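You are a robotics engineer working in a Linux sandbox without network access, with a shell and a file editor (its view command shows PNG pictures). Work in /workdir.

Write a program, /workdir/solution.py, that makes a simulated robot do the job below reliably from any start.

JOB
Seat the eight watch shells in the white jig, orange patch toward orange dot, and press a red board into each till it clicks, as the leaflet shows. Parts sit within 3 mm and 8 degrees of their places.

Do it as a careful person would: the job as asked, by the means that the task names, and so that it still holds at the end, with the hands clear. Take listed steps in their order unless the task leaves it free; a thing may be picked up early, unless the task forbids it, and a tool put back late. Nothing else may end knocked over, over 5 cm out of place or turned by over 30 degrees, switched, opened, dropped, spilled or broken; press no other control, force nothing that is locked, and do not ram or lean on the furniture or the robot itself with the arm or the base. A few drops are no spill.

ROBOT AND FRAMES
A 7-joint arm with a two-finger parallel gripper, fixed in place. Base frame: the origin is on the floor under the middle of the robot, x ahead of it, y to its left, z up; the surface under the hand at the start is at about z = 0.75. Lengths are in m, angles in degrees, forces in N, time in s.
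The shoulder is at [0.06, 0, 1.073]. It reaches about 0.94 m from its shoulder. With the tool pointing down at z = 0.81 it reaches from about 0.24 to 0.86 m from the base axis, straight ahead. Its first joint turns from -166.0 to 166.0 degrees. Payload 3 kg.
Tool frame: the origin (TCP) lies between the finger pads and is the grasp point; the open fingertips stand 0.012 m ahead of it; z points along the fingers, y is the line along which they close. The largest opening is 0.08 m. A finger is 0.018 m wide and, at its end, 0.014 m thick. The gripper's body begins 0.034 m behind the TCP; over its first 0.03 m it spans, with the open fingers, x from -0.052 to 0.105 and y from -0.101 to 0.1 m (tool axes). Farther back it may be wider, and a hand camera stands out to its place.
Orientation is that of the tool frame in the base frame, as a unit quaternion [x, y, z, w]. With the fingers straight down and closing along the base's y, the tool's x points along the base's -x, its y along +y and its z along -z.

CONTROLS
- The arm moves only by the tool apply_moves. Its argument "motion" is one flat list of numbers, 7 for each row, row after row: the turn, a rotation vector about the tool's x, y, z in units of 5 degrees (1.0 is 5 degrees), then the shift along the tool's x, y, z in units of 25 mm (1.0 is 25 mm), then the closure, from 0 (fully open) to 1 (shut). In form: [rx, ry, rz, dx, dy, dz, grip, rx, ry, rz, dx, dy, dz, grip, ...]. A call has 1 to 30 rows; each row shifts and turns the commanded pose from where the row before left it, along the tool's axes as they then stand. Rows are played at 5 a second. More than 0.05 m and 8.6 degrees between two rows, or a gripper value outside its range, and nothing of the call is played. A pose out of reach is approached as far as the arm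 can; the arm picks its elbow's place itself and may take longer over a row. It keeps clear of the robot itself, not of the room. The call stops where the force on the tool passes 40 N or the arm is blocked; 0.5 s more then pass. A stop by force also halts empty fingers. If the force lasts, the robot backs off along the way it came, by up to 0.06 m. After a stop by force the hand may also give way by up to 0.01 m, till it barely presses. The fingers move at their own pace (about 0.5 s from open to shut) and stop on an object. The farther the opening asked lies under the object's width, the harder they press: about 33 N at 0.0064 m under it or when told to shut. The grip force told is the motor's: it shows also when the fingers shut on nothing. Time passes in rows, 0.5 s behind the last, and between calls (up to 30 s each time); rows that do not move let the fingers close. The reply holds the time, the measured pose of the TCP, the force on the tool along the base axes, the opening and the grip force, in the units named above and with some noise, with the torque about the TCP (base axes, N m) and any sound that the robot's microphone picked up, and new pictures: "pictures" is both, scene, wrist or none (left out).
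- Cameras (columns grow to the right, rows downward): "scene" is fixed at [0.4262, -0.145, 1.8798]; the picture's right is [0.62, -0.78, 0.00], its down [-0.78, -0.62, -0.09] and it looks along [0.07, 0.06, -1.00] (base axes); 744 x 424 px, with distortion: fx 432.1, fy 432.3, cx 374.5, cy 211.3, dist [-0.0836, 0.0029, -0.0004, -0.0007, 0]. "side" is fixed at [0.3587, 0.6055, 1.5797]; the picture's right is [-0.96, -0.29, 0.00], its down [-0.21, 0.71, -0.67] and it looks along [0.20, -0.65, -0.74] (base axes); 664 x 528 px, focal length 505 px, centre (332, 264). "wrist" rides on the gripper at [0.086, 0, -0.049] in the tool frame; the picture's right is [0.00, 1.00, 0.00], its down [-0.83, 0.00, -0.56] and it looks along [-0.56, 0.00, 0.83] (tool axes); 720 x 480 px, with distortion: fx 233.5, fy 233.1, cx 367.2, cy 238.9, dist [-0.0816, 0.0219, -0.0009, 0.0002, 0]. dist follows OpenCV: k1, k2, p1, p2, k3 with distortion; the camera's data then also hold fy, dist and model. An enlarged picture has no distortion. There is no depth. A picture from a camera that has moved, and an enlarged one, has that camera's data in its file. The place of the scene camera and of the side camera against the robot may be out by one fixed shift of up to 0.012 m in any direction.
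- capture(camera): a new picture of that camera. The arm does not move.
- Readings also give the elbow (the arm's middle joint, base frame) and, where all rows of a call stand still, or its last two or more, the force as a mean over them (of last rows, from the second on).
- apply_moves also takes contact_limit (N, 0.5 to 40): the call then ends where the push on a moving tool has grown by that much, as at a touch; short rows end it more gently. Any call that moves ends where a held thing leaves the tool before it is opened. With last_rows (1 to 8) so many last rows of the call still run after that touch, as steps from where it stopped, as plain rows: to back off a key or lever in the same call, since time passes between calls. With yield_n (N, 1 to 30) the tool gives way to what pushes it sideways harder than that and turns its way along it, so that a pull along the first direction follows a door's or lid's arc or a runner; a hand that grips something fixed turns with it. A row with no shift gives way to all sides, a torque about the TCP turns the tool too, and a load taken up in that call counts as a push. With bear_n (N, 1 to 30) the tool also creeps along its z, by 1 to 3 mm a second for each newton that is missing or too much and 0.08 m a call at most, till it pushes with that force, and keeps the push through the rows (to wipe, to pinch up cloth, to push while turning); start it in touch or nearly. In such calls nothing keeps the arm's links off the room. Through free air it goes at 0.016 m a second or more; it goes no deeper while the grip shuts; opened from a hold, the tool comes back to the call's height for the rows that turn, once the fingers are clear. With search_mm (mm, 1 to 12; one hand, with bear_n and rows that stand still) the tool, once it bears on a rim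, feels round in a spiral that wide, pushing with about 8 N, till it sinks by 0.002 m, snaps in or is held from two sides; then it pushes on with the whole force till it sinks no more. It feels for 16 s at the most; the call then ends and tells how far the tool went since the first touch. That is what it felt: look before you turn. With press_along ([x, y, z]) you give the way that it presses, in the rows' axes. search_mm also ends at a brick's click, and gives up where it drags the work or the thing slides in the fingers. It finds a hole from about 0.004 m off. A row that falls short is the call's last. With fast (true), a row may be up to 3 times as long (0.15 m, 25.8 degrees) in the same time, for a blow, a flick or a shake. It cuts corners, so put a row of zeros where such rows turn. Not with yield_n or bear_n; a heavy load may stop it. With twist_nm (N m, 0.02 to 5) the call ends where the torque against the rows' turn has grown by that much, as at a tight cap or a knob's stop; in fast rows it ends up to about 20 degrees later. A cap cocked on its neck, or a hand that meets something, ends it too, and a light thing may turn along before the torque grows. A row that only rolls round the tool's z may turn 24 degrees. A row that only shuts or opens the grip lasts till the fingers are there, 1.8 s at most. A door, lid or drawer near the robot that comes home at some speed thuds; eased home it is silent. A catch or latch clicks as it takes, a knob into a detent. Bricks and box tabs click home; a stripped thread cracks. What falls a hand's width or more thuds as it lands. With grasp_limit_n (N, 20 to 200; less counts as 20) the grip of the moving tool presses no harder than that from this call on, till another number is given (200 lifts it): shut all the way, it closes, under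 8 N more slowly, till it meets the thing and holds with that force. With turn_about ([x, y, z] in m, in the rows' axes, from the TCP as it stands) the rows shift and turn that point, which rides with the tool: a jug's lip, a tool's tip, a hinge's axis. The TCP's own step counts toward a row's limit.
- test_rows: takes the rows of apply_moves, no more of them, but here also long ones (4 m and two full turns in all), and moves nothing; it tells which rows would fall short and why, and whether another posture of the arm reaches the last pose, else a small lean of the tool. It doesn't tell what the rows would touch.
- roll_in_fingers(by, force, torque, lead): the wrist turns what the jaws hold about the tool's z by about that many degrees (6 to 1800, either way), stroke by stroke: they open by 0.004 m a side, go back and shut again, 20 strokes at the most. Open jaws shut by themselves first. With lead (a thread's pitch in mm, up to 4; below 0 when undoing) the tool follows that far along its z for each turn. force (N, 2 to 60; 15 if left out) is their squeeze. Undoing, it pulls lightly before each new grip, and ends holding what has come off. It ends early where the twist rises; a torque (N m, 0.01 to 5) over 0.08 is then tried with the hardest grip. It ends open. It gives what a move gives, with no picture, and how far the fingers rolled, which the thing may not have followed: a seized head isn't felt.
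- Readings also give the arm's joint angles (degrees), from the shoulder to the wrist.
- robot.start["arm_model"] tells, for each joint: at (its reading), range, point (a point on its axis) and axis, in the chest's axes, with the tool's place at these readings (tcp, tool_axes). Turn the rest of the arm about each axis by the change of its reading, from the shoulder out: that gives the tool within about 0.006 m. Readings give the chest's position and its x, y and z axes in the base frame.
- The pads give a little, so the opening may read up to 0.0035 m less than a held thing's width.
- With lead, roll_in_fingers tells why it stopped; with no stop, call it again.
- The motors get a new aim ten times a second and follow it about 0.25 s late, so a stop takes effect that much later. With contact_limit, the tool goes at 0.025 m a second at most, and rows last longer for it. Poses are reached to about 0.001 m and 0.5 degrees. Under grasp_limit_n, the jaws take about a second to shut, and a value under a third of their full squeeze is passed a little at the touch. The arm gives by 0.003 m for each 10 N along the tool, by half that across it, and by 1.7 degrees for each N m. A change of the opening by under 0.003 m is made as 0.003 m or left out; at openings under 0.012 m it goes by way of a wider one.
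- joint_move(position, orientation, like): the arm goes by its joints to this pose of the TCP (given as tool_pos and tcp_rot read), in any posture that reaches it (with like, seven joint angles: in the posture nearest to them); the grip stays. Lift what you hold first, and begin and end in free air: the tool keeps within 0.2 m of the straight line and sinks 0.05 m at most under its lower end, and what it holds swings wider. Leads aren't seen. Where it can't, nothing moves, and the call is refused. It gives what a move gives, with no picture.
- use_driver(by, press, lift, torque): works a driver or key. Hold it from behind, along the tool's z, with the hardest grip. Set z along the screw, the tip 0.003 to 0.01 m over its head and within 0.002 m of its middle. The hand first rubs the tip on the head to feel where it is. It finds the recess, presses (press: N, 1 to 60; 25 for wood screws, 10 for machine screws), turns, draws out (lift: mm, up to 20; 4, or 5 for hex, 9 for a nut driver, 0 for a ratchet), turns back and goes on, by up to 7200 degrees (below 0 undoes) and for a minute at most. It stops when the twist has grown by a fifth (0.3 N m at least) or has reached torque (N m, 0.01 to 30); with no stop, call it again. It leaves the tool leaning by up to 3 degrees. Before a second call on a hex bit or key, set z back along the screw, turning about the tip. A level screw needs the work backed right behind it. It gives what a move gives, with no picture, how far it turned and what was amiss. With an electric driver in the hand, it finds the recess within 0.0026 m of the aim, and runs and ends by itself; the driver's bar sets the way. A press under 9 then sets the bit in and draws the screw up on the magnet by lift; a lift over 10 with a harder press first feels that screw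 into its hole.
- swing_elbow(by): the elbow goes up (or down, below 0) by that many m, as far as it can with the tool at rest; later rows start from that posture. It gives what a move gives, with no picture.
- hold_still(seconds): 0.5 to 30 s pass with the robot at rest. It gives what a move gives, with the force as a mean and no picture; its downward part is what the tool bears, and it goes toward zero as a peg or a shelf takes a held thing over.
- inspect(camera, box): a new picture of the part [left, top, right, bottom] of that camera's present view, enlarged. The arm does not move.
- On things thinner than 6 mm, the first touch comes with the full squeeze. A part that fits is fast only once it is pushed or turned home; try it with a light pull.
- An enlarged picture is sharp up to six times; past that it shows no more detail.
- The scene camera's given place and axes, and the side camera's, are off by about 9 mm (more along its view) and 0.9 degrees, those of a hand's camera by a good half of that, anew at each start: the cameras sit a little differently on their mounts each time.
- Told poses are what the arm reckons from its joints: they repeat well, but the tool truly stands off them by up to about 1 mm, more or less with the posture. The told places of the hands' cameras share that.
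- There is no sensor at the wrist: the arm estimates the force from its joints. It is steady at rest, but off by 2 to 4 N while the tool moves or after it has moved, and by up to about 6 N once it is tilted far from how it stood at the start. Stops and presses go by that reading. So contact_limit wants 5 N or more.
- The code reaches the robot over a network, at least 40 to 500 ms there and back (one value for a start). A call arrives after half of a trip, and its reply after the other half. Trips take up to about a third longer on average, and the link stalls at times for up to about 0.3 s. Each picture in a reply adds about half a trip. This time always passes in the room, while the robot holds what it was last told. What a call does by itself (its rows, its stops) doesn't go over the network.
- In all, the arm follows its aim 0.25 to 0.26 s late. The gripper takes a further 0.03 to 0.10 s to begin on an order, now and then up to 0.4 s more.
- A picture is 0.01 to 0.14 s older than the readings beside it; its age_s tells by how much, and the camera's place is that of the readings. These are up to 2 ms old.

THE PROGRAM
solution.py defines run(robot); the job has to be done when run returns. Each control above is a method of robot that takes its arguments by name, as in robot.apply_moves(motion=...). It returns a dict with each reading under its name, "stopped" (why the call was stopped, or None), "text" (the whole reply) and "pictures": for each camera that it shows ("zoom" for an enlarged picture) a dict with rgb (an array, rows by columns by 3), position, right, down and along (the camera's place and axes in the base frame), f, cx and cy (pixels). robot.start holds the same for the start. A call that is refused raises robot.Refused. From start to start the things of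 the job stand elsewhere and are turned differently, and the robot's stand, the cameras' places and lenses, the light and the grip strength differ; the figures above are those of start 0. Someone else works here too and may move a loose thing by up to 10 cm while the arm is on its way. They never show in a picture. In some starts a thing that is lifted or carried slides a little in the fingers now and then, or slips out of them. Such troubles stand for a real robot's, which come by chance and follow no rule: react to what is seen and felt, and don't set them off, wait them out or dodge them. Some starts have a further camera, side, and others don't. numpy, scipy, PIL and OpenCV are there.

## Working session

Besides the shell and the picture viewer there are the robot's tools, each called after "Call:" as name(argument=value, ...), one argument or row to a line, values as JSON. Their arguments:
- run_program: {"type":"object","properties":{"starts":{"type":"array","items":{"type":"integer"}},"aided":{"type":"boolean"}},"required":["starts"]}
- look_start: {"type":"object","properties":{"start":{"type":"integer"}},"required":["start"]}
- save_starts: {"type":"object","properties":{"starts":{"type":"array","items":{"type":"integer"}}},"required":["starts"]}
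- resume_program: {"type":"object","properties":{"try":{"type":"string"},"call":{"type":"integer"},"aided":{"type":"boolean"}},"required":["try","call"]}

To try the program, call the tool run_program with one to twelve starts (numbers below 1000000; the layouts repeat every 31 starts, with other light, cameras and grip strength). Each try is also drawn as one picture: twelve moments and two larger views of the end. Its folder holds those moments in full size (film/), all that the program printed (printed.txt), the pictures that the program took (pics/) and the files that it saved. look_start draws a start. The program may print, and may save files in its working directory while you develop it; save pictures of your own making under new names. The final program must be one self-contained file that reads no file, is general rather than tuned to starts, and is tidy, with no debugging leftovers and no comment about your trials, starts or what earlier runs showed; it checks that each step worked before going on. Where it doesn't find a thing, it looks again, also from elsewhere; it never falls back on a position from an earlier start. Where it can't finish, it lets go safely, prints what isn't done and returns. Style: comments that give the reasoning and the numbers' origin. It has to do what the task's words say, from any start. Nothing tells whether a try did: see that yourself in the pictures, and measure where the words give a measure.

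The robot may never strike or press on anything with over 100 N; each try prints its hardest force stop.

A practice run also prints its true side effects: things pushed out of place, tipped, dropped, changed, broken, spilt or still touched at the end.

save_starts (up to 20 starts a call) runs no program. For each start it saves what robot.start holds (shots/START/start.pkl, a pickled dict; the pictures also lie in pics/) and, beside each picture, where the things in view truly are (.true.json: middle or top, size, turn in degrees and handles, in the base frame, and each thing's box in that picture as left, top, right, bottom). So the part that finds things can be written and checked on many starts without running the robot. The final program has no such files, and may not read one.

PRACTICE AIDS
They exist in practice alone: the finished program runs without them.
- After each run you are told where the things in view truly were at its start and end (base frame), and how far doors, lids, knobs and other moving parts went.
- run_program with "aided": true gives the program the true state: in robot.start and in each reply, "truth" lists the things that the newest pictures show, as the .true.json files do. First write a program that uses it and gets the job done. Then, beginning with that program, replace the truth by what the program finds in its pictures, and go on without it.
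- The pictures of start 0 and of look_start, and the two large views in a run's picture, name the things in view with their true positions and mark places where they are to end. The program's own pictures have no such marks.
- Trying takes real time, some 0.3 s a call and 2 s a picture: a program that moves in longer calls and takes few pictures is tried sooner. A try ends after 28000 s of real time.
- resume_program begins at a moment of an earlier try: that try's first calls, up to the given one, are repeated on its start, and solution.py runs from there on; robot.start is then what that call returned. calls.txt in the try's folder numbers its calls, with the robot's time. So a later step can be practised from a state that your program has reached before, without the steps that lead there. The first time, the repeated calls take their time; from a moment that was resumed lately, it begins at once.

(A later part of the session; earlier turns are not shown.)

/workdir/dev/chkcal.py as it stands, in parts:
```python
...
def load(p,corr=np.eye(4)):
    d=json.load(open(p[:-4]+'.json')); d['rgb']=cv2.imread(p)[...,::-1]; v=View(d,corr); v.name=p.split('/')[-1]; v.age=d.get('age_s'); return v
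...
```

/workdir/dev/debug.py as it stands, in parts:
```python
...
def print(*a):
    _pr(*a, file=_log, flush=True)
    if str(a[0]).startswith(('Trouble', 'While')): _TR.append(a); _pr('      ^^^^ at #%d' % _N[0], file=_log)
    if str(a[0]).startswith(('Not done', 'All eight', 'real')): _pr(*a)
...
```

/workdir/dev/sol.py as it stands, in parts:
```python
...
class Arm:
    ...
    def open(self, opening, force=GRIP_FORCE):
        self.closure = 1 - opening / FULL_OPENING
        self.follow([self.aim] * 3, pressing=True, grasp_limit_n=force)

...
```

View /tmp/415_crop.png

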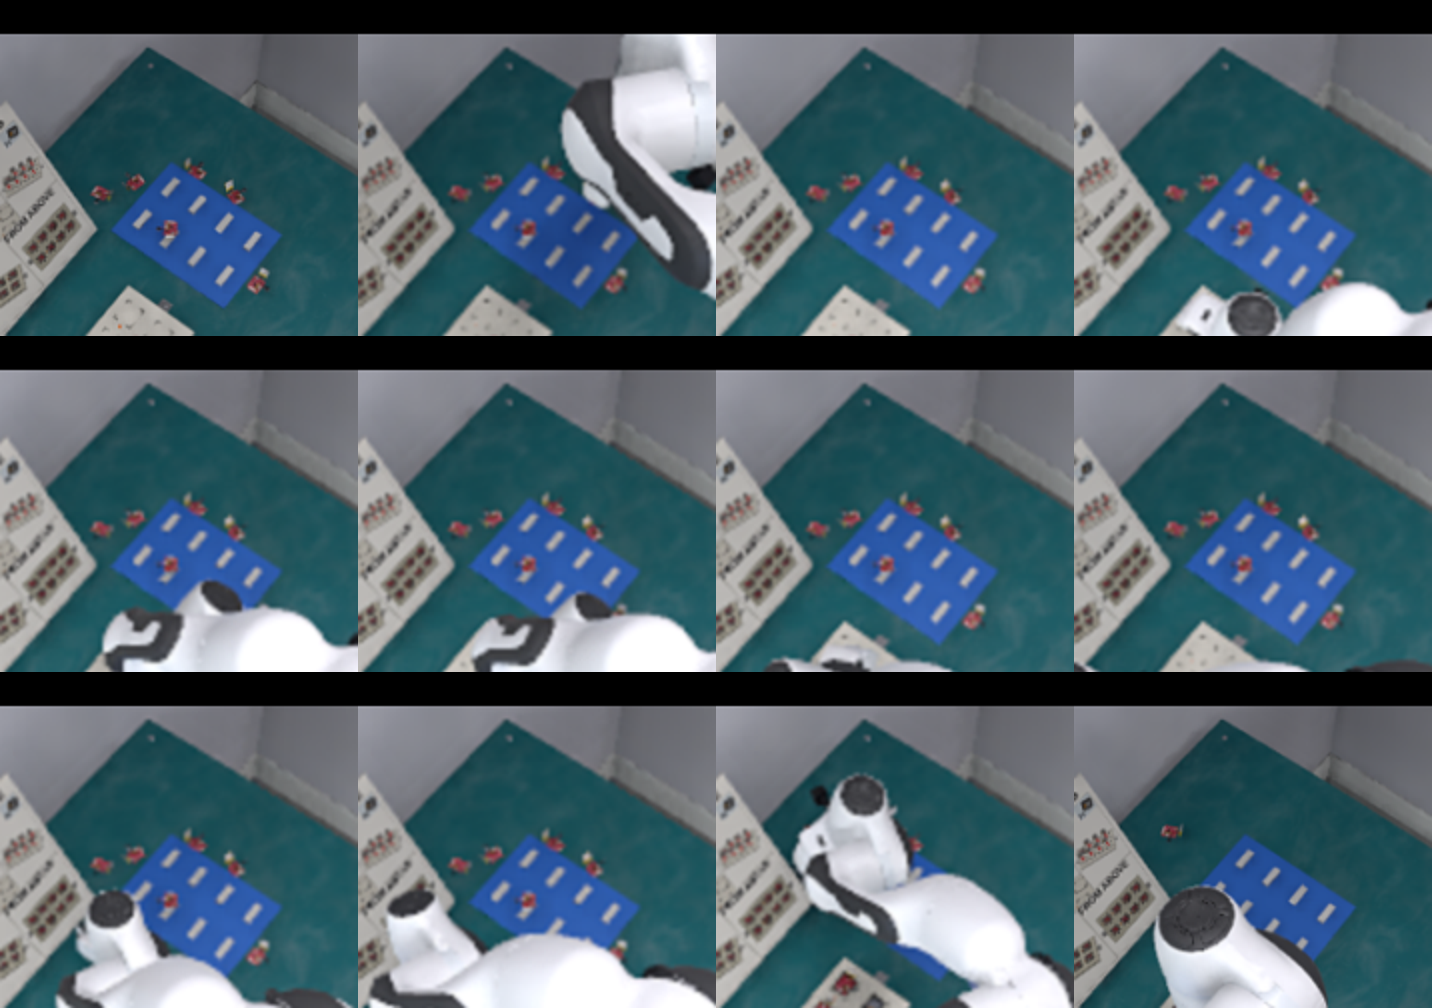

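```bash
cd /workdir && python3 - <<'E'
import json,glob,os,re
import numpy as np
calls={}
for l in open('runs/069_start415/calls.txt'):
    p=l.split()
    calls[int(p[0])]=(float(p[1]),' '.join(p[3:]))
fs=sorted(glob.glob('runs/069_start415/pics/*.json'),key=lambda f:int(os.path.basename(f).split('_')[0]))
a=np.array([0.854,-0.324,0.755]); b=np.array([0.912,-0.383,0.755])
print(json.load(open(fs[-1])).keys())
for f in fs:
    n=int(os.path.basename(f).split('_')[0])
    d=json.load(open(f))
    P=np.array(d['position']);al=np.array(d['along'])
    t=(0.755-P[2])/al[2]; c=P+t*al
    if min(np.linalg.norm(c-a),np.linalg.norm(c-b))<0.075 or ('scene' in f and n>500):
        print(os.path.basename(f),calls.get(n),P.round(3),c.round(3))
print(np.linalg.norm(b-np.array([0.06,0,1.073])), np.linalg.norm(a-np.array([0.06,0,1.073])))
E
```

```text
dict_keys(['position', 'right', 'down', 'along', 'f', 'cx', 'cy', 'age_s'])
054_zoom.json (97.9, 'apply_moves') [ 0.709 -0.291  0.935] [ 0.827 -0.322  0.755]
822_zoom.json (1268.8, 'apply_moves') [ 0.776 -0.263  0.869] [ 0.842 -0.332  0.755]
824_zoom.json (1271.8, 'apply_moves') [ 0.73  -0.253  0.929] [ 0.832 -0.311  0.755]
826_zoom.json (1280.3, 'apply_moves') [ 0.73  -0.253  0.929] [ 0.832 -0.311  0.755]
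828_zoom.json (1284.2, 'swing_elbow') [ 0.73  -0.253  0.929] [ 0.833 -0.312  0.755]
830_zoom.json (1285.6, 'apply_moves') [ 0.73  -0.253  0.929] [ 0.833 -0.312  0.755]
889_zoom.json (1379.5, 'apply_moves') [ 0.871 -0.379  0.9  ] [ 0.83  -0.367  0.755]
898_zoom.json (1389.5, 'apply_moves') [ 0.881 -0.392  0.887] [ 0.854 -0.377  0.755]
988_zoom.json (1573.2, 'inspect') [ 0.711 -0.27   1.005] [ 0.858 -0.354  0.755]
1002_zoom.json None [ 0.708 -0.269  1.006] [ 0.854 -0.355  0.755]
1028_zoom.json None [ 0.711 -0.27   1.004] [ 0.859 -0.354  0.755]
1040_zoom.json None [ 0.704 -0.27   1.006] [ 0.852 -0.357  0.755]
0.9867709967363248 0.9146234197744993
```

```bash
cd /workdir && python3 - <<'E'
import json,glob,os
import numpy as np
from PIL import Image, ImageDraw
fs=sorted(glob.glob('runs/069_start415/pics/*.json'),key=lambda f:int(os.path.basename(f).split('_')[0]))
a=np.array([0.854,-0.324,0.758]); b=np.array([0.912,-0.383,0.758])
sel=[]
for f in fs:
    n=int(os.path.basename(f).split('_')[0])
    if not 760<n<935: continue
    d=json.load(open(f)); im=Image.open(f[:-5]+'.png').convert('RGB')
    P=np.array(d['position']); R=np.array([d['right'],d['down'],d['along']])
    uv=[]
    for p in (a,b):
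        q=R@(p-P); uv.append((d['cx']+d['f']*q[0]/q[2], d['cy']+d['f']*q[1]/q[2]))
    if any(0<u<im.width and 0<v<im.height for u,v in uv):
        dr=ImageDraw.Draw(im)
        for (u,v),c in zip(uv,('yellow','cyan')): dr.ellipse((u-14,v-14,u+14,v+14),outline=c,width=3)
        im=im.resize((330,260)); ImageDraw.Draw(im).text((4,4),os.path.basename(f)+' cam '+str(P.round(2)),fill='white')
        sel.append(im)
print(len(sel))
sel=sel[:16]
out=Image.new('RGB',(330*4,260*((len(sel)+3)//4)))
for i,im in enumerate(sel): out.paste(im,((i%4)*330,(i//4)*260))
out.save('/tmp/415_seq.png')
E
```

```text
8
```

View /tmp/415_seq.png

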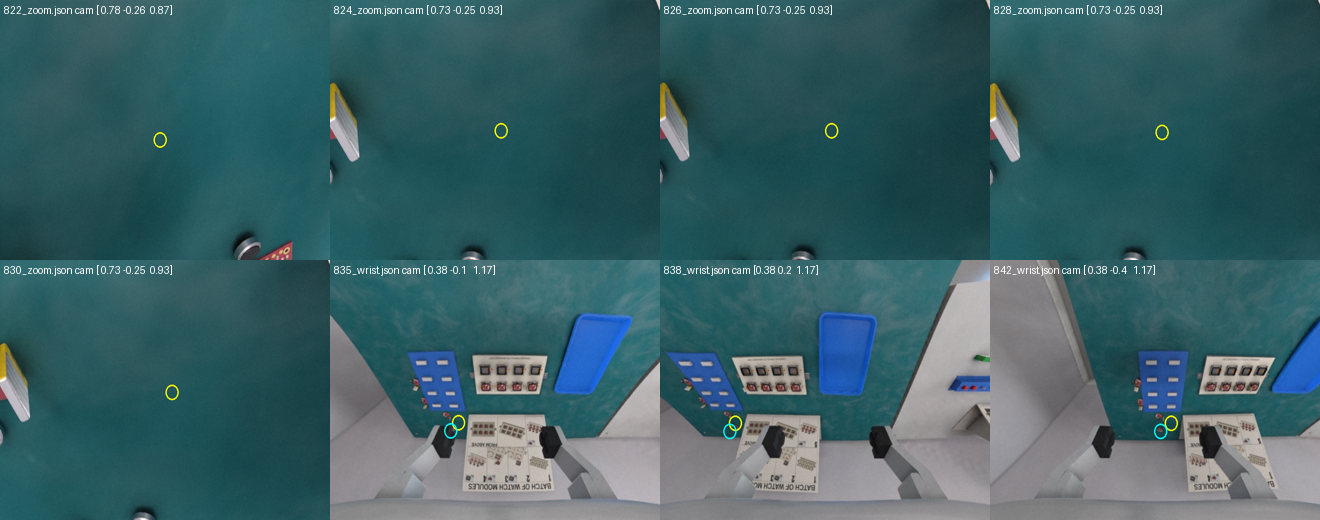

